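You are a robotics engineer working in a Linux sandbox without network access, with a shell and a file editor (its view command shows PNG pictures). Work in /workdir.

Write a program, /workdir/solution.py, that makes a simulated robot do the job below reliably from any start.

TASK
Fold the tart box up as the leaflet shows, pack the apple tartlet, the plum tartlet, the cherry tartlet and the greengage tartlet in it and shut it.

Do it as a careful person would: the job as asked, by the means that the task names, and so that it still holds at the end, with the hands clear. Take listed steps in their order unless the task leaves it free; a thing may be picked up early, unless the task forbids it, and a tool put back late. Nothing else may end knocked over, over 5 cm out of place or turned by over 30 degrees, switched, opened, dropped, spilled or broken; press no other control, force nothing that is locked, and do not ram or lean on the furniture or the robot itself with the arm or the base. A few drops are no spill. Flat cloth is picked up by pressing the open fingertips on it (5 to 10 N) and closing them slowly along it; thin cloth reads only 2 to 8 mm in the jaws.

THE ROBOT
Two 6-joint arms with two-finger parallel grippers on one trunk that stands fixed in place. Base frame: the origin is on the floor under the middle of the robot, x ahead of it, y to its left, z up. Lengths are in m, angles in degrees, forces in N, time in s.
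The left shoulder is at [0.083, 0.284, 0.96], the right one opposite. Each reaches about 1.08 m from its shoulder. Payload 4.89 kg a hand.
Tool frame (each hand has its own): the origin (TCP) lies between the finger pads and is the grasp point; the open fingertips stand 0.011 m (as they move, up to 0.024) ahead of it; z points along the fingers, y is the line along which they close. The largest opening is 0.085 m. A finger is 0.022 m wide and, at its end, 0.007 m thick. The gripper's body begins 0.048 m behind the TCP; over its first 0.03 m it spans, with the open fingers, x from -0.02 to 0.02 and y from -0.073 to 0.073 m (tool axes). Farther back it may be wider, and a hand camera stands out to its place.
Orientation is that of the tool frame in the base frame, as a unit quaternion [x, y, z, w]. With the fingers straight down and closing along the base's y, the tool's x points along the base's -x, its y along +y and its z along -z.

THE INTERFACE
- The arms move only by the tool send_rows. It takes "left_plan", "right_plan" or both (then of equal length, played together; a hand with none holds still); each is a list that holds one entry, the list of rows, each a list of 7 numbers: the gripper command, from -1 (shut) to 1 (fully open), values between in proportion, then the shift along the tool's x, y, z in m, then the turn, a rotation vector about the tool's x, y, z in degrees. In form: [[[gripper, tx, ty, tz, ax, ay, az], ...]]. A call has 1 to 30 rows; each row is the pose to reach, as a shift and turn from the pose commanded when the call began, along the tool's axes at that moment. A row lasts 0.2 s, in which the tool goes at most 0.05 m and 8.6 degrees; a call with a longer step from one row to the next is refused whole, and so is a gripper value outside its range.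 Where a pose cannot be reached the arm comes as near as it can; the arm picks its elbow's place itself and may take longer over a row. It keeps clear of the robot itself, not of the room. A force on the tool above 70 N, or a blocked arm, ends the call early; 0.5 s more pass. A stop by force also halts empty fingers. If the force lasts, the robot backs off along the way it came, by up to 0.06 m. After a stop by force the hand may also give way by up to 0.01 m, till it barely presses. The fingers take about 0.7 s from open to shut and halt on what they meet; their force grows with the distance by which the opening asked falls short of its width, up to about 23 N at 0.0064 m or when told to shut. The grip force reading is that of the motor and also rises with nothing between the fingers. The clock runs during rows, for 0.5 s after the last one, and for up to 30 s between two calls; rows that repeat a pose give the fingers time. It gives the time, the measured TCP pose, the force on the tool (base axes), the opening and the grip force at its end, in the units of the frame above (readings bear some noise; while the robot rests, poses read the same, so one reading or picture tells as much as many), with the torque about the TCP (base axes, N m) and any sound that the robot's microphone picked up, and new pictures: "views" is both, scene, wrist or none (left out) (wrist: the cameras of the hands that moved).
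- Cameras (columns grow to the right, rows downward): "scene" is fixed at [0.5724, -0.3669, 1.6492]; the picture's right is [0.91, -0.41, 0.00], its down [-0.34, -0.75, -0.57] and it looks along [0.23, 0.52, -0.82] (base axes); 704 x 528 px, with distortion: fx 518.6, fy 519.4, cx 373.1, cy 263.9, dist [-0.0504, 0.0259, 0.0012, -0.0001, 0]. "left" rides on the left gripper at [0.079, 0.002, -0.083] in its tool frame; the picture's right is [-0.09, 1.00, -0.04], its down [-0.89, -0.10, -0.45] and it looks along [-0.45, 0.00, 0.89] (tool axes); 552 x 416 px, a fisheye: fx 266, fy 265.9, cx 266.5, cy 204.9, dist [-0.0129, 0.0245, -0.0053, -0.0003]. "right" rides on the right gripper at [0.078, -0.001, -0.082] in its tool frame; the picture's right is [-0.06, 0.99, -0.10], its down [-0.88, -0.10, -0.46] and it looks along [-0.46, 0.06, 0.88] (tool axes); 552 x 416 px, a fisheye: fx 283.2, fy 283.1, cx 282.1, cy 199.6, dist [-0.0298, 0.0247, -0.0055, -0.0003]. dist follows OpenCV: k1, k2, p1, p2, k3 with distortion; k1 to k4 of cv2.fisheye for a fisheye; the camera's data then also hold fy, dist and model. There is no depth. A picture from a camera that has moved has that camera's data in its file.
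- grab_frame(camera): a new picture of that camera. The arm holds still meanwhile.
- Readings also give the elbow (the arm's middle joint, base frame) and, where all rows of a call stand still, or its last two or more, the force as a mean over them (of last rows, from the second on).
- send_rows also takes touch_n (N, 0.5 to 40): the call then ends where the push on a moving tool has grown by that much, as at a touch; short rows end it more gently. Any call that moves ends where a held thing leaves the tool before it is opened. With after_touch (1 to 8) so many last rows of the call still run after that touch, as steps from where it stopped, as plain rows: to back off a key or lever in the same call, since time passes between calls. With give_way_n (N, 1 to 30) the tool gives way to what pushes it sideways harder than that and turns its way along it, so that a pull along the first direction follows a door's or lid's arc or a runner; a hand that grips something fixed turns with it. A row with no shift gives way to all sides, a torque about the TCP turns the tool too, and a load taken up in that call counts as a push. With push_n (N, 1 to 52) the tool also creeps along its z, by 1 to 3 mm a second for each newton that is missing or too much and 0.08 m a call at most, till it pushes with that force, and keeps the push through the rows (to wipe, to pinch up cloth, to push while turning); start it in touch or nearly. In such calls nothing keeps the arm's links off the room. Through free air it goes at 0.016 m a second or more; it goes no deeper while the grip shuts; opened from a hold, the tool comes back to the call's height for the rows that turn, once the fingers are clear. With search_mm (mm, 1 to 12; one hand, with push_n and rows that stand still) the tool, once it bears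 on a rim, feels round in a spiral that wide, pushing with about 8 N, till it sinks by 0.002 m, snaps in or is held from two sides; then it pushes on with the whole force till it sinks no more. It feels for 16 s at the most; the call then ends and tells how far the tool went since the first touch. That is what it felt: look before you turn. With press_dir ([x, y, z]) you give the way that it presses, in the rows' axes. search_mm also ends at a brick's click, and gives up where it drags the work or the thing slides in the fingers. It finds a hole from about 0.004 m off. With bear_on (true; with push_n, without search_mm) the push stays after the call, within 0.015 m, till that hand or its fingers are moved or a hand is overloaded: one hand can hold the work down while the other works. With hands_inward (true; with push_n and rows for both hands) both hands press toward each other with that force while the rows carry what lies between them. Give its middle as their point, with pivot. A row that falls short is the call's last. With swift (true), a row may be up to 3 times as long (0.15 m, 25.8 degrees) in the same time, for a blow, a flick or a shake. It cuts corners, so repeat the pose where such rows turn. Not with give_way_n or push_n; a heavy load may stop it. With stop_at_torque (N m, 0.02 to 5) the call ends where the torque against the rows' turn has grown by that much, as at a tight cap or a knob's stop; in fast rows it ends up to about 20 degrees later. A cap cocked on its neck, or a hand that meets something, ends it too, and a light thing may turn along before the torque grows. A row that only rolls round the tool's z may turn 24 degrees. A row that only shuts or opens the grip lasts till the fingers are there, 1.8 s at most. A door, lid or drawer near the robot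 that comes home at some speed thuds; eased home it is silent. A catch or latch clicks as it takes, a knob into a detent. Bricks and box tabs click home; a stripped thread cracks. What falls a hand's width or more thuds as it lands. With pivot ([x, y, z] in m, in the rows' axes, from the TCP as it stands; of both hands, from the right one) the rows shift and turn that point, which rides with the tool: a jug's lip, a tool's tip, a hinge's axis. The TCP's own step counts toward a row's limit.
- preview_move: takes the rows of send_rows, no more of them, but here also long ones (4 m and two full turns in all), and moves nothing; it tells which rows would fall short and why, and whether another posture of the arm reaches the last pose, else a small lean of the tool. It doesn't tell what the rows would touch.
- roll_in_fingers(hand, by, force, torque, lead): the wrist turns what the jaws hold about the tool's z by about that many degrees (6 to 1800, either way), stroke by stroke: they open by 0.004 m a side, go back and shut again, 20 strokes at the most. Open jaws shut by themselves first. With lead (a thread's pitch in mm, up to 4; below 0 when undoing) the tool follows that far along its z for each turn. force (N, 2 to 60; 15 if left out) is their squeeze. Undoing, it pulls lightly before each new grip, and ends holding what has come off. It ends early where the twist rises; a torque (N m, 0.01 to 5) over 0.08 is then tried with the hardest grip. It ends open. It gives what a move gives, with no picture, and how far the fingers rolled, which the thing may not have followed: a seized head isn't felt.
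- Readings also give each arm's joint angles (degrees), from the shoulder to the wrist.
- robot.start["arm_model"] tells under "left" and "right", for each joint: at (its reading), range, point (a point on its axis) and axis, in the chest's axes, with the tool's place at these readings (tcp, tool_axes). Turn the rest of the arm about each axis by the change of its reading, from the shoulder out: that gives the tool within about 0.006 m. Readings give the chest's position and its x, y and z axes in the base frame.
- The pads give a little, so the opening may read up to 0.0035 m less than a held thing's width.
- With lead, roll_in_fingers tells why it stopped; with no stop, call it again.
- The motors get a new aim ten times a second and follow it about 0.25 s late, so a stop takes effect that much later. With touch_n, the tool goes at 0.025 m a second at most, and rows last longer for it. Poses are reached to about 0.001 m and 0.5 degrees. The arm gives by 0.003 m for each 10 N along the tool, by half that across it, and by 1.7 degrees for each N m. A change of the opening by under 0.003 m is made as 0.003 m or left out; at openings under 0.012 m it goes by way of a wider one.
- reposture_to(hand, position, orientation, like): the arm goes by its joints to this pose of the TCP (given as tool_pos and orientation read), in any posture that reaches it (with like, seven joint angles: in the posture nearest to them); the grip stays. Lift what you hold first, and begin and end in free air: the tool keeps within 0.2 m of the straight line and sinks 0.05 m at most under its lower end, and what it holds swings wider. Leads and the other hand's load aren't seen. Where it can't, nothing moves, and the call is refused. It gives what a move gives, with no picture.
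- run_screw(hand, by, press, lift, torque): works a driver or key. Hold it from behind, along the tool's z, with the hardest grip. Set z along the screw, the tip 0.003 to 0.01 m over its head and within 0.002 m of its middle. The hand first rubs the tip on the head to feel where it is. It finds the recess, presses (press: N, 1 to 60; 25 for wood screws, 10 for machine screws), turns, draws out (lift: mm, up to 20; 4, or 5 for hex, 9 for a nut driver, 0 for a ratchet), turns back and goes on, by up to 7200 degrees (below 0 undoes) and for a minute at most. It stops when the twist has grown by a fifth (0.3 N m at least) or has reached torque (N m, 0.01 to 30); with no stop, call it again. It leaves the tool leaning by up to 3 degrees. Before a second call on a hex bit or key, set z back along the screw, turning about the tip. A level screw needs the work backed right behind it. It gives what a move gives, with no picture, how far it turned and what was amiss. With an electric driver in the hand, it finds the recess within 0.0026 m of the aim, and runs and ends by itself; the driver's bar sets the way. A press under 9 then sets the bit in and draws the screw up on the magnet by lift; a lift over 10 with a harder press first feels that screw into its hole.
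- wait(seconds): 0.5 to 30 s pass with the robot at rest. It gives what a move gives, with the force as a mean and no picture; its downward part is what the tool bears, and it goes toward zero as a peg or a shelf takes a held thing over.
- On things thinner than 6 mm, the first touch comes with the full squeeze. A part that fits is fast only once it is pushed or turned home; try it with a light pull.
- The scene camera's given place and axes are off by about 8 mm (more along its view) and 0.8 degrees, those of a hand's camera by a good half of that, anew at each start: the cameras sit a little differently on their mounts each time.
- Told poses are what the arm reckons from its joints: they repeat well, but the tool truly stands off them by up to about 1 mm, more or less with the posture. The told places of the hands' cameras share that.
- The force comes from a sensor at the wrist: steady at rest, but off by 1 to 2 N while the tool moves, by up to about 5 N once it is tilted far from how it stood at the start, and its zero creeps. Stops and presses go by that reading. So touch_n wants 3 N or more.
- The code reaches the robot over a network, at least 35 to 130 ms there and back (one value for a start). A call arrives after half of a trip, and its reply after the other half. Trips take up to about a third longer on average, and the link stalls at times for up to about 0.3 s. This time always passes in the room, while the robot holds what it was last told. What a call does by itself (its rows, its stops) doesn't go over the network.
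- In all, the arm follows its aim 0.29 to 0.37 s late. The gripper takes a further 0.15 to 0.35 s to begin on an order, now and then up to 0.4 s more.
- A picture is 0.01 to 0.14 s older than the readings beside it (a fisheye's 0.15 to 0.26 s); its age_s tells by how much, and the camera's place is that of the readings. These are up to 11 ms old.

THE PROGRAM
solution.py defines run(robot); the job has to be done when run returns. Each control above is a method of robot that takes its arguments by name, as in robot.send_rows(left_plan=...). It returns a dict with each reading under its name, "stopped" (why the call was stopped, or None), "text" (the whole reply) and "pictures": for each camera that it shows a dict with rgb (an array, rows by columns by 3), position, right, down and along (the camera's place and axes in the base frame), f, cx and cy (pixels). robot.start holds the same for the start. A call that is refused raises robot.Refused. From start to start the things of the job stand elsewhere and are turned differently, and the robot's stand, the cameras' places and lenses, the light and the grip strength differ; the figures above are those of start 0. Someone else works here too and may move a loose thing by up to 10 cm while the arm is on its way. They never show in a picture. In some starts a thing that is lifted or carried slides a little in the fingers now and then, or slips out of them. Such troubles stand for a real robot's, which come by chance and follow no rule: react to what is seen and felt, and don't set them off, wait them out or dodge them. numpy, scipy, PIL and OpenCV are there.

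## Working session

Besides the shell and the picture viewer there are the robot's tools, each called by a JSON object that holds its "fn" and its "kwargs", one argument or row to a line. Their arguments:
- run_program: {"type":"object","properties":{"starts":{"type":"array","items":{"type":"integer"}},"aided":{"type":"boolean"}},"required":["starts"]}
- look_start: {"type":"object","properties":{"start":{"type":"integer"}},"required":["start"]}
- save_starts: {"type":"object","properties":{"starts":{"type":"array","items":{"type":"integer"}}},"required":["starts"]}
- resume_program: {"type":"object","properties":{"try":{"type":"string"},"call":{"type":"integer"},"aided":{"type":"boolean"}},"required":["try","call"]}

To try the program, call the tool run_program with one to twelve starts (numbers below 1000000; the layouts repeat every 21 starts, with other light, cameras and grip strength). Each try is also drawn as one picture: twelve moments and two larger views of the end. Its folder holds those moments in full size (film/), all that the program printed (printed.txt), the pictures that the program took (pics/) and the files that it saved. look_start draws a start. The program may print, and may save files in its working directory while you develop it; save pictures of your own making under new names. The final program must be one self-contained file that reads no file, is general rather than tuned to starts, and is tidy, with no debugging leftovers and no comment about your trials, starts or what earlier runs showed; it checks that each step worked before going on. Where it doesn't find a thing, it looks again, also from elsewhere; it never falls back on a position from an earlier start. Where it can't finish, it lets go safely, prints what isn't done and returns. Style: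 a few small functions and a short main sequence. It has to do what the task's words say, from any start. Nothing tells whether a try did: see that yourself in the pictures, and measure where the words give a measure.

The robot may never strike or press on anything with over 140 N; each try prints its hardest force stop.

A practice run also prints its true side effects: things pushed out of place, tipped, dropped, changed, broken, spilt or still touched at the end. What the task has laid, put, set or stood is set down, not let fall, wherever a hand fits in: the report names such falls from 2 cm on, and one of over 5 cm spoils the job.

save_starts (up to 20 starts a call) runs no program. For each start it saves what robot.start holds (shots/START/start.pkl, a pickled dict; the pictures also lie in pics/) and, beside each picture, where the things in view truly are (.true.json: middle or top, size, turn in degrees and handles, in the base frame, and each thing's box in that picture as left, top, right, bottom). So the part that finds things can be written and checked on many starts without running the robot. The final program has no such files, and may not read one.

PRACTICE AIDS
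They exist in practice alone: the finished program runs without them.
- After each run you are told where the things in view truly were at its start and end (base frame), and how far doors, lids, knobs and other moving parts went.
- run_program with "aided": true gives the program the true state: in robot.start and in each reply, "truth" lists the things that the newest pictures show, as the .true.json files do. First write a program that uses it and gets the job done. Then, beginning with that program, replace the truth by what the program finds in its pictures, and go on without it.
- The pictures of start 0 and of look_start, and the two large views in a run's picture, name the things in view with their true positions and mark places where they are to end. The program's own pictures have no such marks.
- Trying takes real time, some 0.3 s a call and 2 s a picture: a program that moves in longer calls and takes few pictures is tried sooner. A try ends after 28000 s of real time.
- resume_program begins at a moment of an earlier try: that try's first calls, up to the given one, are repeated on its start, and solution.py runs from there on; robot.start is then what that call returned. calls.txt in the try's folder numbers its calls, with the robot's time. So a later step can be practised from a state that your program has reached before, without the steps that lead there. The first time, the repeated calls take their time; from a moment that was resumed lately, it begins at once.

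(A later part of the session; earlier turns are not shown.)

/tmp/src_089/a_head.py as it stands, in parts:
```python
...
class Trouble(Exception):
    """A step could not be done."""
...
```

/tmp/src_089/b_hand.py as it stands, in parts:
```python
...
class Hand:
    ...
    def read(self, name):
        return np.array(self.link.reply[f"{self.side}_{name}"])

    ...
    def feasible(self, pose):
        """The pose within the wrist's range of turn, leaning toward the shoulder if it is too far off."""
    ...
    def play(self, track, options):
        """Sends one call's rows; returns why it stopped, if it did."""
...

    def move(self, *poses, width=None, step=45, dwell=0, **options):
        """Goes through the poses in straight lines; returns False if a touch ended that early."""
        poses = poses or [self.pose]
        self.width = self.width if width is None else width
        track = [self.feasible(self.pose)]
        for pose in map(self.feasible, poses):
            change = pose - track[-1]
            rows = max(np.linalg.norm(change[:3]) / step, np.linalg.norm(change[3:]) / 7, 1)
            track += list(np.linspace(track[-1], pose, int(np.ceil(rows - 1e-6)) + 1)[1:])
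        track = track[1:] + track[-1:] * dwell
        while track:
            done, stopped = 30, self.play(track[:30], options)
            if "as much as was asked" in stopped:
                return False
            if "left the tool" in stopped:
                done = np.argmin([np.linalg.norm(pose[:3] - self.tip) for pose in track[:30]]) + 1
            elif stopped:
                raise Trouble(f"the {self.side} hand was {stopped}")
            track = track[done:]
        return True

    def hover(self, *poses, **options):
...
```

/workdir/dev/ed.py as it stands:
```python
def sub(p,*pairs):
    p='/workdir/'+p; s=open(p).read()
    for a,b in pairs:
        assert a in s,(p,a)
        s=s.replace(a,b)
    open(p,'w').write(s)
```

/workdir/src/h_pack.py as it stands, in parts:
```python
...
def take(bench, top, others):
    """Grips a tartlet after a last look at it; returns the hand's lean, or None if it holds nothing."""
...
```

```bash
cd /workdir && cat src/g_lid.py src/h_pack.py src/i_main.py
```

```text
# ---------------------------------------------------------------- the back wall and the lid

BACK_CREASE = np.array([84, CARD / 2])


def rocked(y, z, angle):
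    """Where a point of the tray gets to when the tray rocks up on its back crease."""
    return BACK_CREASE + turn(-UP * angle)[:2, :2] @ ([y, z] - BACK_CREASE)


def against(box, point, facing, lean):
    """The pose in which the shut fingers touch, at this y and z, a face that is turned this way."""
    return box.pose(0, *(point + 7 * abs(cos(facing + lean)) * heading(facing)), 180, 0, lean)


def find_tray(bench):
    """Finds the tray by its rim, and looks again from right above if it has moved."""
    for _ in range(3):
        box = bench.box
        view = bench.locate(bench.right, TRAY, box.pose(0, -10, 50, 270, 0, -10), 210)
        if np.linalg.norm(bench.box.origin - box.origin) < 15:
            break
    return view


def shift_tray(bench, choose_place):
    """Carries the tray by its near side wall to the chosen place."""
    hand = bench.right

    def grip(box, height):
        return box.pose(-79, 12, 32 + height, 270, 0, -25)

    for _ in range(4):
        find_tray(bench)
        box, goal = bench.box, choose_place(bench)
        if np.linalg.norm(goal.origin - box.origin) < 6 and abs(goal.yaw - box.yaw) < 1.5:
            return
        hand.hover(grip(box, 60), grip(box, 32), width=30)
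        if hand.move(grip(box, 0), touch_n=6):
            hand.move(width=0, dwell=4)
            NOTE("pinch", hand, box)
            if hand.read("opening") > 0.001:
                hand.move(grip(box, 6), grip(goal, 6), grip(goal, 0), step=12, dwell=2)
                bench.box = goal
        hand.move(width=30, dwell=3)
        hand.move(raised(hand.pose, 60))
    raise Trouble("the tray could not be moved")


def raise_back(bench):
    """The left hand holds the back wall flat while the right rolls the tray up square to it."""
    left, right = bench.left, bench.right
    left.move(bench.box.pose(0, 260, 120, 180, 0, 45), width=0)
    shift_tray(bench, packing_place)
    box = bench.box
    right.hover(edge_at(box, -100, 90, -42), edge_at(box, -97, 38, -42))
    left.hover(box.pose(0, 160, 70, 180, 0, 45), box.pose(0, 126, 25, 180, 0, 45))
    left.pin(box.pose(0, 120, CARD, 180, 0, 45))
    right.move(edge_at(box, -85, 38, -42), step=4, dwell=2)
    right.press(box.axes[:, 1], 5)
    NOTE("front", right, box)
    y = box.local(right.pose[:3])[1] + 7 * cos(42)
    arc = [against(box, rocked(y, 38, a), 180 - a, -42 + a / 4) for a in range(0, 91, 3)]
    right.move(*arc, dwell=2)
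    NOTE("back up", right, box, True)
    folded = right.press(-UP, 5)
    right.move(*arc[:12:-1], edge_at(box, *rocked(y - 12, 38, 30), -35), edge_at(box, *rocked(y - 50, 38, 30), -35))
    NOTE("released", left, box, True)
    left.move(raised(left.pose, 16), step=4)
    left.hover(box.pose(0, 120, 50, 180, 0, 15), box.pose(0, 120, 200, 180, 0, 15), step=12)
    if not folded:
        raise Trouble("the back wall was not folded")


def fold_lid_panels(bench):
    """The right hand rocks the lid down onto the table and holds it; the left folds its wings and flap."""
    left, right, box = bench.left, bench.right, bench.box
    arc = [box.pose(0, *(BACK_CREASE + 94 * heading(a) + [0, 5]), 180, 0, -25) for a in range(55, 4, -5)]
    left.move(box.pose(-50, 360, 240, 90))
    right.hover(box.pose(0, -90, 190, 180, 0, -25), box.pose(0, 90, 190, 180, 0, -25), arc[0], width=0)
    right.move(*arc)
    right.pin(box.pose(0, 178, CARD, 180, 0, -25))
    NOTE("lid down", right, box, True)
    bench.locate(left, LID, box.pose(0, 280, 0, 90), 260)
    for side in (1, -1):
        fold_panel(left, bench.box.at(side * 74.6, 215, 90 - side * 90), 43, side * 90, 158, side * 40)
    left.move(bench.box.pose(0, 350, 90, 90))
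    fold_panel(left, bench.box.at(0, 293, 90), 44, 90, 122)
    NOTE("flap", left, box, True)
    left.move(bench.box.pose(0, 420, 140, 180, 0, 30))
    right.move(raised(right.pose, 16), step=4)
    right.hover(*(raised(pose, 10) for pose in arc[::-1]))
    right.move(*(box.pose(0, *rocked(-80, 58, a), 180, 0, -4) for a in range(54, -1, -6)))
    right.press(-UP, 45)
    NOTE("repressed", right, box, True)
    right.move(raised(right.pose, 50))


def on_lid(box, back, lid):
    """The pose that touches the outside of the lid, at these angles of the back wall and of the lid."""
    angle = back + lid
    point = BACK_CREASE + 51 * heading(back) + (130 - lid / 2) * heading(angle) + CARD / 2 * heading(angle - 90)
    return against(box, point, angle - 90, np.interp(angle, [70, 147], [60, 30]))


def spanning(box, slope):
    """The pose in which one open finger backs the back wall and the other holds the lid at this slope."""
    return box.pose(0, *([86, 38] + 40 * heading(170 - slope)), 180, 0, slope + 10)


def lower_lid(bench):
    """The right hand backs the front wall while the left swings the lid over till its wings are in."""
    left, right, box = bench.left, bench.right, bench.box
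    swing = [on_lid(box, back, 0) for back in range(25, 89, 8)] + [on_lid(box, 89, lid) for lid in range(2, 59, 8)]
    start = shifted(swing[0], box.axes @ [0, 50, -5])
    left.hover(raised(start, 130), start, width=0)
    right.hover(edge_at(box, -130, 150, -42), edge_at(box, -105, 40, -42), width=0)
    right.move(edge_at(box, -87, 40, -42), step=8)
    if not left.move(*swing, touch_n=15):
        raise Trouble("the lid's wings do not go in")
    NOTE("swung", left, box, True)
    left.move(width=80, dwell=4)
    left.move(box.pose(0, 62, 73, 180, 0, 30), spanning(box, 30), spanning(box, 23), step=8)
    NOTE("spanned", left, box, True)


def tuck_flap(bench):
    """The right hand bends the flap in over the front wall, and the left presses the lid home."""
    left, right, box = bench.left, bench.right, bench.box
    right.move(edge_at(box, -115, 45, -42), edge_at(box, -115, 92, -42))
    right.move(*(edge_at(box, y, z, -42) for y, z in ((-84, 92), (-75, 86), (-66, 84), (-68, 68))), step=6)
    NOTE("bent", right, box, True)
    left.move(spanning(box, 12), touch_n=20)
    NOTE("entered", left, box, True)
    right.move(edge_at(box, -105, 70, -42), edge_at(box, -105, 40, -42), edge_at(box, -87, 40, -42), step=10)
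    left.move(spanning(box, 5), spanning(box, -4), touch_n=15)
    NOTE("closed", left, box, True)
    left.wait(20)
    left.move(shifted(left.pose, box.axes @ [0, 10, 40]), step=8)
    left.move(box.pose(0, 100, 220, 180, 0, 20), box.pose(0, 300, 220, 180, 0, 45))
    right.move(edge_at(box, -130, 50, -42), edge_at(box, -140, 150, -42))


def lid_is_shut(bench):
    """Whether the lid's far and back edges, seen aslant, lie level with the rim."""
    hand, box = bench.right, bench.box
    view = hand.look(hand.viewpoint(box.pose(30, 0, 53, 180, -20, -10), 230))
    lines = [(76, -70), (76, -10)], [(30, 84), (-30, 84)]
    shares = [edges(view, box, trace(line, 53), 7)[1].mean() for line in lines]
    NOTE("shut share", *shares)
    return min(shares) > 0.5


def shut_lid(bench):
    shift_tray(bench, resting_place)
    for _ in range(3):
        lower_lid(bench)
        tuck_flap(bench)
        if lid_is_shut(bench):
            return
    raise Trouble("the lid springs open again")



# ---------------------------------------------------------------- the tartlets

RADIUS, HEIGHT = 29, 20
JAWS_OPEN, JAWS_LOOSE = 70, 62
SQUEEZES = (4, 5.5, 7)
SLIDE = 12  # how far a tartlet can slide down in the jaws and still hang there
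SLOTS = np.array([(x, y, CARD + HEIGHT) for x in (-31, 31) for y in (34, -28)])


def around(centre, span):
    return grid((-span, span), (-span, span), 0, 1) + centre


def off_box(box, points):
    return (np.abs(box.local(points)[..., :2] - [0, 100]) > [98, 200]).any(-1)


def standing(board, view, top):
    """Moves a top along the line of sight, to the height that goes with what the tartlet stands on."""
    sight = top - view.camera()[0]
    return top + sight * (board.origin[2] + on_board(board, top, 12) * BOARD_TOP + HEIGHT - top[2]) / sight[2]


def loose_tartlets(bench, count):
    """Looks for the tartlets outside the tray: over the board, and then round about."""
    hand, box, tops = bench.right, bench.box, []
    for spot in (bench.board.origin, (bench.board.origin + box.origin) / 2, box.world([120, -60, 0])):
        view = hand.look(hand.viewpoint(np.r_[spot, 180, 0, 0], 320))
        if spot is bench.board.origin:
            bench.board = find_board([view], box.origin[2], spot, lambda cells: off_box(box, cells))
        for top in find_tartlets(view, around(spot + 30 * UP, 210)):
            top = standing(bench.board, view, top)
            if off_box(box, top) and all(np.linalg.norm(top - other) > 40 for other in tops):
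                tops.append(top)
        if len(tops) >= count:
            break
    return tops[:count]


def choose_grip(bench, top, others, leans, width):
    """The grip on a tartlet's rim that is in reach and keeps clear of the others and of the tray's walls.

    The hand leans only about the line on which the jaws close, away from its camera."""
    camera, lean = (values.ravel() for values in np.meshgrid(np.arange(0, 360, 3), leans))
    away = -heading(camera).T
    poses = np.c_[top[:2] - 7 * sin(lean)[:, None] * away, top[2] - 6 - 7 * cos(lean), camera, lean[:, None] * away]
    bearing, spare_reach = bench.right.posture(poses)

    def clearance(spots, height, half_breadth, half_span):
        spots = (spots[:, None] - poses[:, :2] @ [1, 1j]) / (away @ [1, 1j]) - height * sin(lean) / cos(lean)
        return np.maximum(np.abs(spots.real) - half_breadth, np.abs(spots.imag) - half_span).min(0, initial=99)

    rims = np.add.outer(np.reshape(others, (-1, 3)) @ [1, 1j, 0], RADIUS * 1j ** np.arange(0, 4, 0.1)).ravel()
    margins = np.array([2 * clearance(rims, 6, (11 + 6 * sin(lean)) / cos(lean), width / 2 + 7),
                        2 * clearance(bench.box.world(WALLS[0]) @ [1, 1j, 0], 43, 14, width / 2 + 24),
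                        4 * spare_reach, 2 * (178 - np.abs((camera - bearing) % 360 - 180))])
    best = (shortfall(margins) + lean + np.abs(camera - 180) / 200).argmin()
    NOTE("grip", poses[best], margins[:, best])
    return poses[best]


def grip_force(hand):
    """A mean, since the reading flickers on soft things; the lighter the grip, the more readings it takes."""
    readings = [hand.read("gripper_force")]
    while len(readings) < 8 and sum(readings) < 4:
        hand.wait(0.5)
        readings.append(hand.read("gripper_force"))
    NOTE("force", hand.width, f"{np.mean(readings):.2f} {len(readings)}")
    return np.mean(readings)


def holds(hand):
    return grip_force(hand) > 0.2


def squeeze(hand, diameter):
    """Takes a light hold; returns whether it has one. The jaws close in one stroke, as short steps overshoot."""
    for depth in SQUEEZES:
        hand.move(width=diameter - depth, dwell=4)
        if grip_force(hand) > 0.45:
            return True
        hand.move(width=JAWS_OPEN, dwell=3)
    return False


def release(hand, width):
    hand.move(width=width, dwell=3)
    hand.move(shifted(hand.pose, -25 * hand.axes[:, 2]), step=8)
    hand.move(raised(hand.pose, 70))


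def take(bench, top, others):
    """Grips a tartlet after a last look at it; returns the hand's lean, or None if it holds nothing."""
    hand = bench.right
    grip = choose_grip(bench, top, others, range(12, 47, 2) if off_box(bench.box, top) else [12], JAWS_OPEN)
    view = hand.look(raised(grip, 80), raised(grip, 36), width=JAWS_OPEN)
    seen = find_tartlets(view, around(top, 50))
    if seen and np.linalg.norm(seen[0] - top) < 10:
        middle, diameter = fit_rim(view, seen[0])
        NOTE("rim", middle - seen[0], diameter)
        grip = shifted(grip, middle - top)
        hand.move(raised(grip, 20), step=10)
        if hand.move(grip, step=2.5, touch_n=4) and squeeze(hand, diameter):
            return np.linalg.norm(grip[4:])
    release(hand, JAWS_OPEN)
    return None


def carry(bench, grip, others):
    """Carries the tartlet to above this grip, no higher than the walls and tartlets on the way require."""
    hand = bench.right
    track = np.linspace(hand.feasible(hand.pose), hand.feasible(grip), 25)
    things = np.vstack([bench.box.world(WALLS[0]) + SLIDE * UP, *others])
    near = np.linalg.norm(track[:, None, :2] - things[:, :2], axis=-1) < 68
    track[:, 2] = (near * things[:, 2]).max(1, initial=bench.box.origin[2] + BOARD_TOP) + 20
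    track[:, 4:] = -np.linalg.norm(grip[4:]) * heading(track[:, 3]).T
    hand.move(*track, step=20)


def lower(hand, grip):
    """Lowers the tartlet; returns whether the way was clear. Empty jaws stop above where it may have fallen."""
    clear = hand.move(raised(grip, SLIDE + 5), step=2.7, touch_n=4)
    if clear and holds(hand):
        hand.move(raised(grip, -0.5), step=2.7, touch_n=4)
    return clear


def put(bench, lean, top, others):
    """Sets the tartlet down with its top here or, if something is in the way, back where it stood."""
    hand = bench.right
    for grip in (choose_grip(bench, top, others, [lean], JAWS_LOOSE), hand.pose):
        hand.move(raised(hand.pose, 8), step=4, dwell=2)
        if not holds(hand):
            break
        carry(bench, grip, others)
        NOTE("carried", hand, bench.box, "right")
        if lower(hand, grip):
            break
    NOTE("set", hand, bench.box)
    release(hand, JAWS_LOOSE)


def nearer_spot(bench, others):
    """The free spot on the board that is nearest to the right arm."""
    spots = bench.board.world(grid((-50, 51), (-70, 71), BOARD_TOP + HEIGHT, 5)).reshape(-1, 3)
    crowding = sum(np.maximum(80 - np.linalg.norm(spots - other, axis=1), 0) for other in others)
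    return spots[(np.linalg.norm(spots - bench.right.shoulder, axis=1) + 5 * crowding).argmin()]


def pack(bench):
    """Sets the tartlets in the tray's corners; one that is too far off is first brought nearer."""
    for _ in range(16):
        view = find_tray(bench)
        slots = bench.box.world(SLOTS)
        inside = find_tartlets(view, bench.box.world(grid((-74, 75), (-70, 76), CARD + HEIGHT, 1)))
        astray = [top for top in inside if np.linalg.norm(slots - top, axis=1).min() > 7]
        if len(inside) == len(slots) and not astray:
            bench.all_upright = all(shows_fruit(view, top) for top in inside)
            return
        loose = [] if astray else loose_tartlets(bench, len(slots) - len(inside))
        if not astray + loose:
            raise Trouble("a tartlet is not to be seen")
        top = min(astray + loose, key=lambda top: np.linalg.norm(top - bench.right.shoulder))
        others = [other for other in inside + loose if other is not top]
        lean = take(bench, top, others)
        if lean:
            slot = max(slots, key=lambda slot: min([50] + [np.linalg.norm(slot - other) for other in others]))
            put(bench, lean, slot if lean < 19 else nearer_spot(bench, others), others)
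    raise Trouble("the tartlets could not all be set in the box")


# ---------------------------------------------------------------- the job

def let_go(hand):
    """Sets down whatever the hand holds, and draws back."""
    try:
        hand.tcp, hand.axes = hand.measured()
        holding = hand.read("opening") > 0.001 and holds(hand)
        if holding:
            hand.move(raised(hand.pose, -75), step=2.5, touch_n=4)
        release(hand, min(hand.width + 15, 85) if holding else hand.width)
    except (Trouble, hand.link.robot.Refused) as trouble:
        print(f"The {hand.side} hand could not draw back: {trouble}")


STEPS = [(survey, "find the blank"),
         (lay_out, "lay it within reach"),
         (fold_sides, "fold up the sides"),
         (fold_ears, "fold in the ears"),
         (raise_front, "raise the front wall"),
         (roll_inner_wall, "roll in the inner wall"),
         (raise_back, "raise the back wall"),
         (fold_lid_panels, "fold the lid's wings and flap"),
         (pack, "pack the tartlets"),
         (shut_lid, "shut the lid")]


def run(robot):
    bench = Bench(robot)
    for index, (step, _) in enumerate(STEPS):
        try:
            step(bench)
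        except (Trouble, robot.Refused) as trouble:
            let_go(bench.right)
            let_go(bench.left)
            print(f"Stopped: {trouble}. Not done: {', '.join(name for _, name in STEPS[index:])}.")
            return
    print("The box is folded, packed and shut.")
    if not bench.all_upright:
        print("Not done: a tartlet has turned over and lies upside down in it.")
```

```bash
cd /workdir && cat src/c_view.py src/d_plan.py; cat dev/build.py dev/sum.sh
```

```text
# ---------------------------------------------------------------- seeing

class View:
    """The newest picture from a hand's fisheye camera."""

    def __init__(self, hand):
        self.hand, self.picture = hand, hand.link.reply["pictures"][hand.side]
        self.tip, self.tool, self.width = hand.tip, hand.measured()[1], hand.width

    def camera(self):
        """The camera's place and axes, with the error of its mount taken out."""
        axes = np.array([self.picture[name] for name in ("right", "down", "along")]).T
        place = np.array(self.picture["position"]) * 1000 + axes @ self.hand.mount[:3]
        return place, axes @ turn(self.hand.mount[3:])

    def rays(self, points):
        place, axes = self.camera()
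        return (points - place) @ axes

    def behind_fingers(self, points):
        eye = (self.camera()[0] - self.tip) @ self.tool
        rays = (points - self.tip) @ self.tool - eye
        crossing = eye + rays * (eye[0] - 13) / np.maximum(-rays[..., :1], 1)
        aside = np.abs(crossing[..., 1]) - self.width / 2
        return (crossing[..., 2] < 4) & (aside > -2) & (aside < 10 - 0.58 * crossing[..., 2])

    def colours(self, points):
        """The colours seen at these points; NaN where they are out of sight."""
        picture = self.picture
        x, y, z = np.moveaxis(self.rays(points), -1, 0)
        radius = np.hypot(x, y) + 1e-9
        angle = np.arctan2(radius, z)
        scale = angle * np.polyval([*picture["dist"][::-1], 1], angle ** 2) / radius
        scale[(angle > 1.1) | self.behind_fingers(points)] = 1e6
        pixel = [picture["cy"] + picture["fy"] * y * scale, picture["cx"] + picture["f"] * x * scale]
        planes = np.moveaxis(picture["rgb"], -1, 0).astype(np.float32)
        return np.stack([map_coordinates(p, pixel, order=1, cval=np.nan) for p in planes], -1)


def grid(x_range, y_range, z, step):
    x, y = np.meshgrid(np.arange(*x_range, step), np.arange(*y_range, step), indexing="ij")
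    return np.stack([x, y, np.full(x.shape, z)], -1).astype(float)


def brightness(colours):
    return np.log(colours.mean(-1) + 8)


def slopes(image, blur):
    """The picture's gradient, with strong edges counting no more than clear ones."""
    slope = np.nan_to_num([gaussian_filter(image, blur, order) for order in ((1, 0), (0, 1))]) * blur
    return np.moveaxis(slope / np.sqrt((slope ** 2).sum(0) + 0.1 ** 2), 0, -1)


def correlate(image, kernel):
    return cv2.filter2D(image, -1, kernel, borderType=cv2.BORDER_CONSTANT)


def search(views, outline, table_z, yaws, within):
    """Where, within a part of the table, a light shape with this outline fits best: score and frame."""
    step = 4
    cells = grid((300, 1300), (-650, 900), table_z + outline[0, 0, 2], step)
    field = sum(slopes(brightness(view.colours(cells)), 1.5) for view in views).astype(np.float32)
    field[~within(cells)] = 0
    size = int(np.linalg.norm(outline[0, :, :2], axis=1).max() / step) + 1
    best = (-np.inf, None)
    for yaw in yaws:
        points, normals = outline[:, :, :2] @ turn(UP * yaw)[:2, :2].T
        kernel = np.zeros((2 * size + 1, 2 * size + 1, 2), np.float32)
        np.add.at(kernel, tuple(np.round(points / step).astype(int).T + size), -normals)
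        score = sum(correlate(field[..., k], kernel[..., k]) for k in (0, 1))
        if score.max() > best[0]:
            best = (score.max(), Frame(*cells.reshape(-1, 3)[score.argmax(), :2], table_z, yaw))
    return best


def edges(view, frame, outline, span):
    """For each point of the outline, the nearest step from light to dark, and whether it is clear."""
    offsets = np.arange(-span - 3, span + 3.1, 0.25)
    lines = frame.world(outline[0][:, None] + offsets[:, None] * outline[1][:, None])
    grey = (view.colours(lines).mean(-1) + 8) ** 1.5
    fall = np.nan_to_num(-gaussian_filter1d(grey, 4, axis=1, order=1))[:, 12:-12]
    rows, at = np.arange(len(fall)), fall.argmax(1) + 12
    clear = (grey[rows, at - 12] > 1.5 * grey[rows, at + 12]) & (np.abs(offsets[at]) < span)
    return lines[rows, at], clear


def fit(views, frame, outline, spans=(14, 5, 3), calibrate=False):
    """Fits the outline to the pictures; returns its frame and the share of it that was seen.

    With calibrate, the errors of the cameras' mounts are fitted too."""
    hands = list(dict.fromkeys(view.hand for view in views)) if calibrate else []
    usual = np.r_[frame.origin[:2], frame.yaw, 0, np.zeros(6 * len(hands))]
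    spread = [100, 100, 100, 1] + [5, 5, 5, 0.5, 0.5, 0.5] * len(hands)

    def misses(values):
        trial = Frame(*values[:2], frame.origin[2], values[2])
        for hand, mount in zip(hands, values[4:].reshape(-1, 6)):
            hand.mount = mount
        found = []
        for view, (rays, clear) in zip(views, sightings):
            place, axes = view.camera()
            place, rays = trial.local(place), rays @ axes.T @ trial.axes
            hits = place + rays * ((outline[0, :, 2] - place[2]) / rays[:, 2])[:, None]
            found.append((((hits - outline[0]) * outline[1]).sum(1) - values[3])[clear])
        return np.concatenate(found)

    def costs(values):
        found = misses(values) * 4 / span
        return np.r_[np.sign(found) * np.sqrt(np.log1p(found ** 2)) * span / 4, (values - usual) / spread]

    for span in spans:
        sightings = [edges(view, frame, outline, span) for view in views]
        sightings = [(view.rays(points), clear) for view, (points, clear) in zip(views, sightings)]
        start = np.concatenate([frame.origin[:2], [frame.yaw, 0]] + [hand.mount for hand in hands])
        values = start + least_squares(lambda change: costs(start + change), np.zeros(len(start))).x
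        share = (np.abs(misses(values)) < 2).sum() / (outline.shape[1] * len(views))
        frame = Frame(*values[:2], frame.origin[2], values[2])
    return frame, share


def typical_colour(view, frame, outline, offset):
    """The median colour this far outside an outline."""
    colours = view.colours(frame.world(outline[0] + offset * outline[1]))
    return np.ma.median(np.ma.masked_invalid(colours), axis=0).filled(np.nan)


def beside(blank, cells, gap):
    return (np.abs(blank.local(cells)[..., :2] - [0, 72]) > [130 + gap, 265 + gap]).any(-1)


def on_board(board, cells, gap):
    return (np.abs(board.local(cells)[..., :2]) < BOARD[0, :, :2].max(0) + gap).all(-1)


def tartlet_likeness(image):
    """For each pixel of 1 mm, how clearly it lies amid a pattern of fruit with a rim on all four sides."""
    slope = np.nan_to_num([gaussian_filter(np.log(image + 20), (1, 1, 0), order) for order in ((1, 0, 0), (0, 1, 0))])
    slope = (slope / np.sqrt((slope ** 2).sum((0, 3), keepdims=True) + 0.08 ** 2)).astype(np.float32)
    offsets = np.mgrid[-32:33, -32:33]
    distance = np.hypot(*offsets) + 1e-9
    sides = []
    for bearing in range(0, 360, 90):
        energy = 0
        for radius in range(20, 30):
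            arc = np.maximum(1 - np.abs(distance - radius), 0) * (np.tensordot(heading(bearing), offsets, 1) > 0)
            step = sum(correlate(slope[k], arc * offsets[k] / distance / arc.sum()) for k in (0, 1))
            energy = energy + (step ** 2).sum(-1)
        sides.append(energy)
    middle = distance < 16
    return np.prod(sides, 0) ** 0.25 * correlate(np.sqrt((slope ** 2).sum((0, 3))), middle / middle.sum())


def find_tartlets(view, cells):
    """The cells of this 1 mm grid at which the tops of tartlets are seen, the clearest first."""
    score, tops = tartlet_likeness(view.colours(cells)), []
    while score.max() > 0.8:
        tops.append(cells.reshape(-1, 3)[score.argmax()])
        NOTE("round", score.max(), tops[-1], view)
        score[np.linalg.norm(cells - tops[-1], axis=-1) < 45] = 0
    return tops


def circles(radii):
    return radii[:, None, None] * np.c_[heading(np.arange(0, 360, 5)).T, np.zeros(72)]


def shows_fruit(view, top):
    """Whether the tartlet shows its ring of fruit rather than its smooth underside."""
    return np.nanmean(np.abs(np.diff(brightness(view.colours(top + circles(np.arange(14, 20))))))) > 0.04


def fit_rim(view, top):
    """A tartlet's exact top and its diameter, from the step between its filling and its light rim."""
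    centres, radii = grid((-5, 6), (-5, 6), 0, 1).reshape(-1, 3) + top, np.arange(18, 30, 0.25)
    rise = gaussian_filter1d(brightness(view.colours(centres[:, None, None] + circles(radii))), 3, axis=1, order=1)
    centre, radius = np.unravel_index(np.nansum(rise, 2).argmax(), rise.shape[:2])
    return centres[centre], 2 * (radii[radius] + CRUST)


def find_board(views, table_z, spot, within):
    _, board = search(views, BOARD, table_z, range(0, 180, 5),
                      lambda cells: within(cells) & (np.linalg.norm(cells - spot, axis=-1) < 220))
    return fit(views, board, BOARD, spans=(12, 8))[0]


def colour_steps(image):
    """For each row, how much of its length shows a step in colour across it."""
    step = gaussian_filter1d(np.log(image + 8), 1.5, axis=0, order=1)
    seen = np.isfinite(step[..., 0])
    step = np.nan_to_num(step - 0.75 * step.mean(-1, keepdims=True))
    step /= np.sqrt((step ** 2).sum(-1, keepdims=True) + 0.015 ** 2)
    return np.linalg.norm(gaussian_filter1d(step, 15, axis=1), axis=-1).sum(1) / (seen.sum(1) + 40)


def find_table_edge(views, blank, board):
    """A frame on the table's near edge: a straight step in colour, short of the board, with even wood behind."""
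    best = (-np.inf, None)
    for yaw in np.arange(-14, 14.1, 0.5):
        frame = Frame(0, 150, blank.origin[2], yaw)
        cells = frame.world(grid((420, frame.local(board.origin)[0]), (-600, 450), 0, 3))
        bare = beside(blank, cells, 12) & ~on_board(board, cells, 25)
        steps = sum(colour_steps(np.where(bare[..., None], view.colours(cells), np.nan)) for view in views)
        score = np.correlate(steps, np.r_[1, 0, 0, 0, [-0.1] * 10])
        if score.max() > best[0]:
            best = (score.max(), frame.at(420 + 3 * score.argmax(), 0))
    return best[1]


class Room:
    """The free room on the table, between its edge, the board and what stands at the back."""

    def __init__(self, views, edge, blank, board):
        self.edge = edge
        self.cells = grid((200, 1300), (-600, 800), blank.origin[2], 5)
        depth = self.edge.local(self.cells)[..., 0]
        taken = (depth > 500) | (self.cells[..., 1] > 790)
        for view in views:
            table, card = (brightness(typical_colour(view, blank, BLANK, offset)) for offset in (20, -10))
            light = gaussian_filter(brightness(view.colours(self.cells)), 1) > 0.55 * table + 0.45 * card
            taken |= light & (depth > 330) & beside(blank, self.cells, 12)
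        taken |= on_board(board, self.cells, 5)
        self.clearances = 5 * (distance_transform_edt(~taken) - distance_transform_edt(taken))

    def clearance(self, spots):
        """How far these spots, given as x + iy, are from the nearest thing."""
        spots = (spots - complex(*self.cells[0, 0, :2])) / 5
        return map_coordinates(self.clearances, [spots.real, spots.imag], order=0, mode="nearest")

    def depth(self, spots):
        """How far these spots lie inside the table's edge."""
        return ((spots - complex(*self.edge.origin[:2])) / complex(*heading(self.edge.yaw))).real


# ---------------------------------------------------------------- planning where the blank is to lie
# Here a place is a pair of complex numbers: the box's origin, and its turn as a unit number.

CENTRE = 60j
GYRATION = 170
RIM = BLANK[0, ::5, :2] @ [1, 1j]
# Edges that both fingers can push on: middle, inward direction, opening.
PUSH_EDGES = [(side * 130 + y * 1j, -side, 85) for side in (1, -1) for y in (-68, -35, 0, 35, 68)]
PUSH_EDGES += [(117.5 + 230j, -1, 56), (-117.5 + 230j, 1, 56), (-193.5j, 1j, 85), (337j, -1j, 85)]


def place_of(frame):
    return np.array([complex(*frame.origin[:2])]), np.array([complex(*heading(frame.yaw))])


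def slack(hand, table_z, places, spot, z, lean):
    """The arm's spare reach at a pose that is given in the box's frame."""
    spots, leans = places[0] + places[1] * spot, places[1] * lean
    level = np.zeros(spots.shape)
    return hand.posture(np.stack([spots.real, spots.imag, level + table_z + z, level, leans.real, leans.imag], -1))[1]


def prying_margin(bench, places, spot):
    """A panel that ends level with the table's edge cannot be pried up."""
    return 2.5 * (np.abs(bench.room.depth(places[0] + places[1] * spot) - 3.5) - 12)


def folding_margins(bench, places):
    """By how much these places meet each need of folding the tray."""
    room, z, (origins, turns) = bench.room, bench.box.origin[2], places
    skew = np.angle(turns / complex(*heading(room.edge.yaw)), deg=True)
    elbow_room = np.array([-200j, 75 - 195j, -75 - 195j, 115 - 125j, 155 + 35j])
    return np.array([3 * (9 - np.abs(skew)),
                     room.depth(origins) - 60,
                     prying_margin(bench, places, -130 - 25j),
                     room.clearance(origins[:, None] + turns[:, None] * elbow_room).min(1) - 25,
                     slack(bench.left, z, places, 120 + 35j, 40, 12),
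                     slack(bench.right, z, places, 106 - 121j, 14, -5 - 12j),
                     slack(bench.right, z, places, -79j, 80, 0)])


def shortfall(margins):
    return (np.maximum(20 - margins, 0) + 3 * np.maximum(5 - margins, 0)).sum(0)


def tray_places(bench):
    """Places nearby, square to the table's edge."""
    edge = bench.room.edge
    y = edge.local(bench.box.origin)[1]
    origins = edge.world(grid((60, 200), (y - 200, y + 120), 0, 5))[..., :2].reshape(-1, 2) @ [1, 1j]
    return origins, np.full(len(origins), complex(*heading(edge.yaw)))


def tray_clearance(bench, places):
    return bench.room.clearance(places[0][:, None] + places[1][:, None] * (TRAY[0, :, :2] @ [1, 1j])).min(1)


def best_place(bench, places, margins):
    best = (shortfall(np.array(margins)) + np.abs(places[0] - place_of(bench.box)[0]) / 20).argmin()
    return Frame(places[0][best].real, places[0][best].imag, bench.box.origin[2], bench.room.edge.yaw)


def packing_place(bench):
    """Where both hands reach the lid, and the right hand reaches into the tray."""
    places, z = tray_places(bench), bench.box.origin[2]
    clearance = tray_clearance(bench, places)
    return best_place(bench, places, [(bench.room.depth(places[0]) - 40) / 4, clearance / 4, 2 * (clearance - 20),
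                                      prying_margin(bench, places, -117.5 + 215j),
                                      slack(bench.left, z, places, 104 + 255j, 35, 12),
                                      slack(bench.right, z, places, 178j, 5, -25j),
                                      slack(bench.right, z, places, 10 + 15j, 80, 0)])


def resting_place(bench):
    """Where the box stands well inside the table's edge."""
    places = tray_places(bench)
    return best_place(bench, places, [bench.room.depth(places[0]) - 100, tray_clearance(bench, places) - 20])


def random_pushes(random, count):
    """Pushes under which the blank stays on both fingers, with its motion in its own frame."""
    middle, inward, width = np.array(PUSH_EDGES)[random.integers(len(PUSH_EDGES), size=count)].T
    force = inward * np.exp(1j * np.radians(random.uniform(-15, 15, count)))
    arm = middle + 1j * inward * (width.real / 2 - 12) * random.uniform(-1, 1, count) - CENTRE
    curvature = (np.conj(arm) * force).imag / GYRATION ** 2
    length = random.uniform(0.15, 1, count) ** 2 * np.minimum(330, 1.3 / np.abs(curvature))
    turns = np.exp(1j * (curvature * length)[:, None] * np.linspace(0, 1, 11))
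    origins = CENTRE + (turns - 1) * (force / (1j * curvature))[:, None] - turns * CENTRE
    return middle, inward, width.real, origins, turns


def push_risks(bench, middle, inward, origins, turns):
    """How badly each push crowds other things, the table's edge or the reach, and if it needs the right hand."""
    room = bench.room
    crowding = 15 - room.clearance(origins[..., None] + turns[..., None] * RIM).min(-1)
    tipping = 45 - room.depth(origins + turns * CENTRE)
    risks = [series.max(1) - np.maximum(series[:, 0], 0) for series in (crowding, tipping)]
    behind = middle[:, None] - inward[:, None] * np.r_[24, [11] * 10]
    for aside in (-50j, 50j):
        finger = origins + turns * (behind + aside * inward[:, None])
        depth = room.depth(finger)
        onto_table = (np.diff(depth) > 0) & (depth[:, :-1] < 5) & (depth[:, 1:] > -28)
        risks += [28 - room.clearance(finger).min(1), 100 * onto_table.any(1)]
    lean = 15 * inward * ((turns[:, 5] * inward).real < 0)
    left, right = (3 - slack(hand, bench.box.origin[2], (origins, turns), behind, 40, lean[:, None]).min(1)
                   for hand in (bench.left, bench.right))
    return np.maximum(risks + [np.minimum(left, right)], 0).sum(0), left > np.maximum(right, 0)


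def plan_push(bench, random):
    """The first push of a short series that brings the blank to where both hands can fold it."""
    places, spent, firsts, best = place_of(bench.box), np.zeros(1), None, (np.inf, None)
    for _ in range(8):
        parents = random.integers(len(spent), size=12000)
        middle, inward, width, origins, turns = random_pushes(random, len(parents))
        origins, turns = places[0][parents, None] + places[1][parents, None] * origins, places[1][parents, None] * turns
        risks, by_right = push_risks(bench, middle, inward, origins, turns)
        if firsts is None:
            hands = np.where(by_right, bench.right, bench.left)
            firsts, first = list(zip(hands, middle, inward, width, origins, turns)), np.arange(len(parents))
        else:
            first = first[parents]
        places = np.array([origins[:, -1], turns[:, -1]])
        spent = spent[parents] + 12 + 8 * risks + 6 * by_right
        cost = spent + shortfall(folding_margins(bench, places))
        best = min(best, (cost.min(), first[cost.argmin()]))
        order = np.argsort(cost)
        cells = np.round(places[:, order] * [[1 / 30], [6]]).T.copy().view(float)
        keep = order[np.sort(np.unique(cells, axis=0, return_index=True)[1])[:50]]
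        places, spent, first = places[:, keep], spent[keep], first[keep]
        if spent.min() + 12 >= best[0]:
            break
    return firsts[best[1]]


"""build.py first last [run]  -> development solution.py"""
import sys,glob,pickle,zlib,base64
ALL='survey lay_out fold_sides fold_ears raise_front roll_inner_wall raise_back fold_lid_panels pack shut_lid'.split()
run=ALL[ALL.index(sys.argv[1]):ALL.index(sys.argv[2])+1]; state='';n=0
if len(sys.argv)>3:
    d=glob.glob(f'/workdir/runs/{sys.argv[3]}')[0]; raw=open(f'{d}/state_{run[0]}.pkl','rb').read(); n=pickle.loads(raw)['n']
    state=base64.b64encode(zlib.compress(raw)).decode(); print('resume',d.split('/')[-1],n)
s=''.join(open(f).read() for f in sorted(glob.glob('/workdir/src/*.py')))
open('/workdir/solution.py','w').write(s+f'RUN={run}\nSTATE="{state}"\nN0={n}\n'+open('/workdir/dev/debug.py').read())
compile(open('/workdir/solution.py').read(),'s','exec')
#!/bin/bash
cd /workdir; for d in runs/$1*; do echo "$d pushes $(grep -c ' push ' $d/log.txt) pries $(grep -c ' edge [lr] ' $d/log.txt) grips $(grep -c ' carried ' $d/log.txt) dips $(grep 'ear dip' $d/log.txt | awk '{printf "%.2f ",$6}') shut $(grep 'shut share' $d/log.txt | awk '{printf "%.2f ",$5}')"; grep -E "FAILED|done shut| > " $d/log.txt | grep -v -E "'touch'|click, click'\]|left the tool" | cut -c1-${2:-170} | head -5; done; date
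```

```bash
cd /workdir && python - <<'E'
exec(open('/workdir/dev/ed.py').read())
sub('src/b_hand.py',('''    def move(self, *poses, width=None, step=45, dwell=0, **options):
        """Goes through the poses in straight lines; returns False if a touch ended that early."""
        poses = poses or [self.pose]
        self.width = self.width if width is None else width
        track = [self.feasible(self.pose)]
        for pose in map(self.feasible, poses):
            change = pose - track[-1]
            rows = max(np.linalg.norm(change[:3]) / step, np.linalg.norm(change[3:]) / 7, 1)
            track += list(np.linspace(track[-1], pose, int(np.ceil(rows - 1e-6)) + 1)[1:])
        track = track[1:] + track[-1:] * dwell
        while track:
            done, stopped = 30, self.play(track[:30], options)
            if "as much as was asked" in stopped:
                return False
            if "left the tool" in stopped:
                done = np.argmin([np.linalg.norm(pose[:3] - self.tip) for pose in track[:30]]) + 1
            elif stopped:
                raise Trouble(f"the {self.side} hand was {stopped}")
            track = track[done:]
        return True
''','''    def rows_through(self, poses, step):
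        """The way from where the hand is through these poses, cut into lengths that a row can take."""
        track = [self.feasible(self.pose)]
        for pose in map(self.feasible, poses):
            change = pose - track[-1]
            rows = max(np.linalg.norm(change[:3]) / step, np.linalg.norm(change[3:]) / 7, 1)
            track += list(np.linspace(track[-1], pose, int(np.ceil(rows - 1e-6)) + 1)[1:])
        return track[1:]

    def move(self, *poses, width=None, step=45, dwell=0, **options):
        """Goes through the poses in straight lines; returns False if a touch ended that early."""
        poses = poses or (self.pose,)
        self.width = self.width if width is None else width
        track = self.rows_through(poses + poses[-1:] * dwell, step)
        while track:
            done, stopped = 30, self.play(track[:30], options)
            if "as much as was asked" in stopped:
                return False
            if "left the tool" in stopped:
                done = np.argmin([np.linalg.norm(pose[:3] - self.tip) for pose in track[:30]])
            elif stopped:
                raise Trouble(f"the {self.side} hand was {stopped}")
            track = self.rows_through(track[done:], step)
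        return True
'''))
E
bash dev/sum.sh 105; grep -h "left the tool" runs/*/log.txt | sed 's/^#[0-9]* [0-9]*s *//' | sed 's/row [0-9]*/row/' | sort | uniq -c; grep -B1 -A1 "left the tool" runs/{08,10}*/log.txt | cut -c1-170 | head -80
```

```text
runs/105_start100 pushes 2 pries 6 grips 5 dips 0.41 0.41 0.33 0.42  shut 1.00 
#351 955s == done shut_lid 
runs/105_start116 pushes 4 pries 6 grips 6 dips 0.50 0.39 0.31 0.29  shut 1.00 
#364 1050s == done shut_lid 
runs/105_start124 pushes 1 pries 6 grips 4 dips 0.42 0.52 0.32 0.40  shut 1.00 
#353 863s == done shut_lid 
runs/105_start125 pushes 1 pries 3 grips 0 dips 0.42 0.33 0.35 0.51  shut 
#92 293s FAILED raise_front Refused('row 1 steps farther than a row can; nothing moved') Traceback (most recent call last):
runs/105_start126 pushes 4 pries 6 grips 4 dips 0.38 0.45 0.26 0.36  shut 1.00 
#331 954s == done shut_lid 
runs/105_start127 pushes 2 pries 6 grips 4 dips 0.42 0.44 0.34 0.39  shut 1.00 
#323 835s == done shut_lid 
runs/105_start128 pushes 2 pries 6 grips 5 dips 0.70 0.43 0.46 0.42  shut 1.00 
#358 970s == done shut_lid 
runs/105_start129 pushes 3 pries 6 grips 4 dips 0.37 0.43 0.32 0.36  shut 1.00 
#327 863s == done shut_lid 
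runs/105_start130 pushes 1 pries 6 grips 4 dips 0.50 0.53 0.32 0.37  shut 1.00 
#298 799s == done shut_lid 
runs/105_start131 pushes 4 pries 6 grips 6 dips 0.24 0.27 0.26 0.29  shut 1.00 
#484 1178s == done shut_lid 
runs/105_start143 pushes 1 pries 6 grips 4 dips 0.34 0.40 0.33 0.47  shut 1.00 
#315 827s == done shut_lid 
runs/105_start88 pushes 1 pries 6 grips 4 dips 0.51 0.53 0.26 0.31  shut 1.00 
#329 833s == done shut_lid 
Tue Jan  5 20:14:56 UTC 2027
      4    > ['stopped in row (left hand): the held thing left the tool; the commanded pose is now the measured one']
      6    > ['stopped in row (right hand): the held thing left the tool; the commanded pose is now the measured one']
      3 > ['stopped in row (left hand): the held thing left the tool; the commanded pose is now the measured one']
    112 > ['stopped in row (right hand): the held thing left the tool; the commanded pose is now the measured one']
runs/080_start25/log.txt-#313 699s squeeze 49 0.33
runs/080_start25/log.txt:#314 701s    > ['stopped in row 5 (right hand): the held thing left the tool; the commanded pose is now the measured one']
runs/080_start25/log.txt-#317 705s squeeze 46 0.83
--
runs/080_start26/log.txt-#371 804s squeeze 49 0.93
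runs/080_start26/log.txt:#372 806s    > ['stopped in row 5 (right hand): the held thing left the tool; the commanded pose is now the measured one']
runs/080_start26/log.txt-#375 809s squeeze 46 1.2
--
runs/080_start26/log.txt-#456 954s carried r cmd [  80.1 -160.8   32. ] meas [  80.3 -160.9   33.1] F [ 0.8 -0.2  0.5] w 45.5 grip 1.8 (array([  1.6,  -4.2, -11.1]), 'pl'
runs/080_start26/log.txt:#459 957s    > ['stopped in row 1 (right hand): the held thing left the tool; the commanded pose is now the measured one']
runs/080_start26/log.txt-#460 958s    > ['touch']
--
runs/080_start27/log.txt-#275 637s squeeze 49 0.8
runs/080_start27/log.txt:#276 639s    > ['stopped in row 5 (right hand): the held thing left the tool; the commanded pose is now the measured one']
runs/080_start27/log.txt-#279 643s squeeze 46 1.57
--
runs/080_start30/log.txt-#238 562s squeeze 55 0.37
runs/080_start30/log.txt:#239 564s    > ['stopped in row 5 (right hand): the held thing left the tool; the commanded pose is now the measured one']
runs/080_start30/log.txt-#242 568s squeeze 52 1.83
--
runs/080_start30/log.txt-#297 673s squeeze 55 0.57
runs/080_start30/log.txt:#298 675s    > ['stopped in row 5 (right hand): the held thing left the tool; the commanded pose is now the measured one']
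runs/080_start30/log.txt-#301 679s squeeze 52 1.4
--
runs/080_start31/log.txt-#252 571s squeeze 55 0.0
runs/080_start31/log.txt:#253 573s    > ['stopped in row 5 (right hand): the held thing left the tool; the commanded pose is now the measured one']
runs/080_start31/log.txt-#256 576s squeeze 52 0.5
--
runs/080_start40/log.txt-#242 557s squeeze 49 0.93
runs/080_start40/log.txt:#243 558s    > ['stopped in row 5 (right hand): the held thing left the tool; the commanded pose is now the measured one']
runs/080_start40/log.txt-#246 562s squeeze 46 0.77
--
runs/080_start40/log.txt-#347 743s squeeze 52 0.13
runs/080_start40/log.txt:#348 745s    > ['stopped in row 5 (right hand): the held thing left the tool; the commanded pose is now the measured one']
runs/080_start40/log.txt-#351 748s squeeze 49 0.63
--
runs/085_start100/log.txt-#312 783s squeeze 50.5 0.37
runs/085_start100/log.txt:#313 785s    > ['stopped in row 5 (right hand): the held thing left the tool; the commanded pose is now the measured one']
runs/085_start100/log.txt-#316 788s squeeze 47.5 0.5
--
runs/085_start101/log.txt-#313 780s squeeze 50.0 0.03
runs/085_start101/log.txt:#314 782s    > ['stopped in row 5 (right hand): the held thing left the tool; the commanded pose is now the measured one']
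runs/085_start101/log.txt-#317 786s squeeze 47.0 0.2
--
runs/085_start92/log.txt-#248 645s squeeze 47.5 0.77
runs/085_start92/log.txt:#249 647s    > ['stopped in row 5 (right hand): the held thing left the tool; the commanded pose is now the measured one']
runs/085_start92/log.txt-#252 651s squeeze 44.5 1.4
--
runs/085_start93/log.txt-#87 288s tipped r cmd [ 45.  -70.1  44.9] meas [ 45.4 -69.8  47.7] F [-0.8 -2.7  5.1] w 41.6 
runs/085_start93/log.txt:#90 296s    > ['stopped in row 6 (right hand): the held thing left the tool; the commanded pose is now the measured one']
runs/085_start93/log.txt-#91 298s kept l cmd [  0.1 -42.7  52.1] meas [  0.1 -42.6  52.6] F [0.3 0.  2. ] w 0.0 
--
runs/085_start95/log.txt-#228 657s squeeze 50.5 0.13
runs/085_start95/log.txt:#229 659s    > ['stopped in row 5 (right hand): the held thing left the tool; the commanded pose is now the measured one']
runs/085_start95/log.txt-#232 663s squeeze 47.5 0.23
--
runs/085_start95/log.txt-#362 930s squeeze 50.0 0.03
runs/085_start95/log.txt:#363 931s    > ['stopped in row 5 (right hand): the held thing left the tool; the commanded pose is now the measured one']
runs/085_start95/log.txt-#366 935s squeeze 47.0 0.03
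--
runs/085_start97/log.txt-#264 726s squeeze 49.0 0.1
runs/085_start97/log.txt:#265 728s    > ['stopped in row 5 (right hand): the held thing left the tool; the commanded pose is now the measured one']
runs/085_start97/log.txt-#268 731s squeeze 46.0 1.43
--
runs/085_start97/log.txt-#331 859s squeeze 50.0 0.13
runs/085_start97/log.txt:#332 861s    > ['stopped in row 5 (right hand): the held thing left the tool; the commanded pose is now the measured one']
runs/085_start97/log.txt-#335 865s squeeze 47.0 1.63
--
runs/085_start98/log.txt-#235 619s squeeze 53.0 0.13
runs/085_start98/log.txt:#236 621s    > ['stopped in row 5 (right hand): the held thing left the tool; the commanded pose is now the measured one']
runs/085_start98/log.txt-#239 625s squeeze 50.0 2.03
--
runs/085_start99/log.txt-#87 285s tipped r cmd [ 45.  -70.1  44.9] meas [ 45.3 -70.7  50.2] F [-1.  -1.7  9.2] w 43.1 
runs/085_start99/log.txt:#90 292s    > ['stopped in row 6 (right hand): the held thing left the tool; the commanded pose is now the measured one']
runs/085_start99/log.txt-#91 295s kept l cmd [ -0.2 -43.5  51.8] meas [ -0.1 -43.4  52.3] F [ 0.3 -1.4  2.3] w 0.0 
--
runs/104_start100/log.txt-#250 443s  round 3.2 [-110.2 -440.8   31.3] [ 3.   0.  -0.5] pl 0
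runs/104_start100/log.txt:#253 449s    > ['stopped in row 5 (right hand): the held thing left the tool; the commanded pose is now the measured one']
runs/104_start100/log.txt-#269 478s  round 3.2 [-108.  -440.1   31.3] [ 3.   0.  -0.5] pl 0
runs/104_start100/log.txt:#276 489s    > ['stopped in row 5 (right hand): the held thing left the tool; the commanded pose is now the measured one']
```

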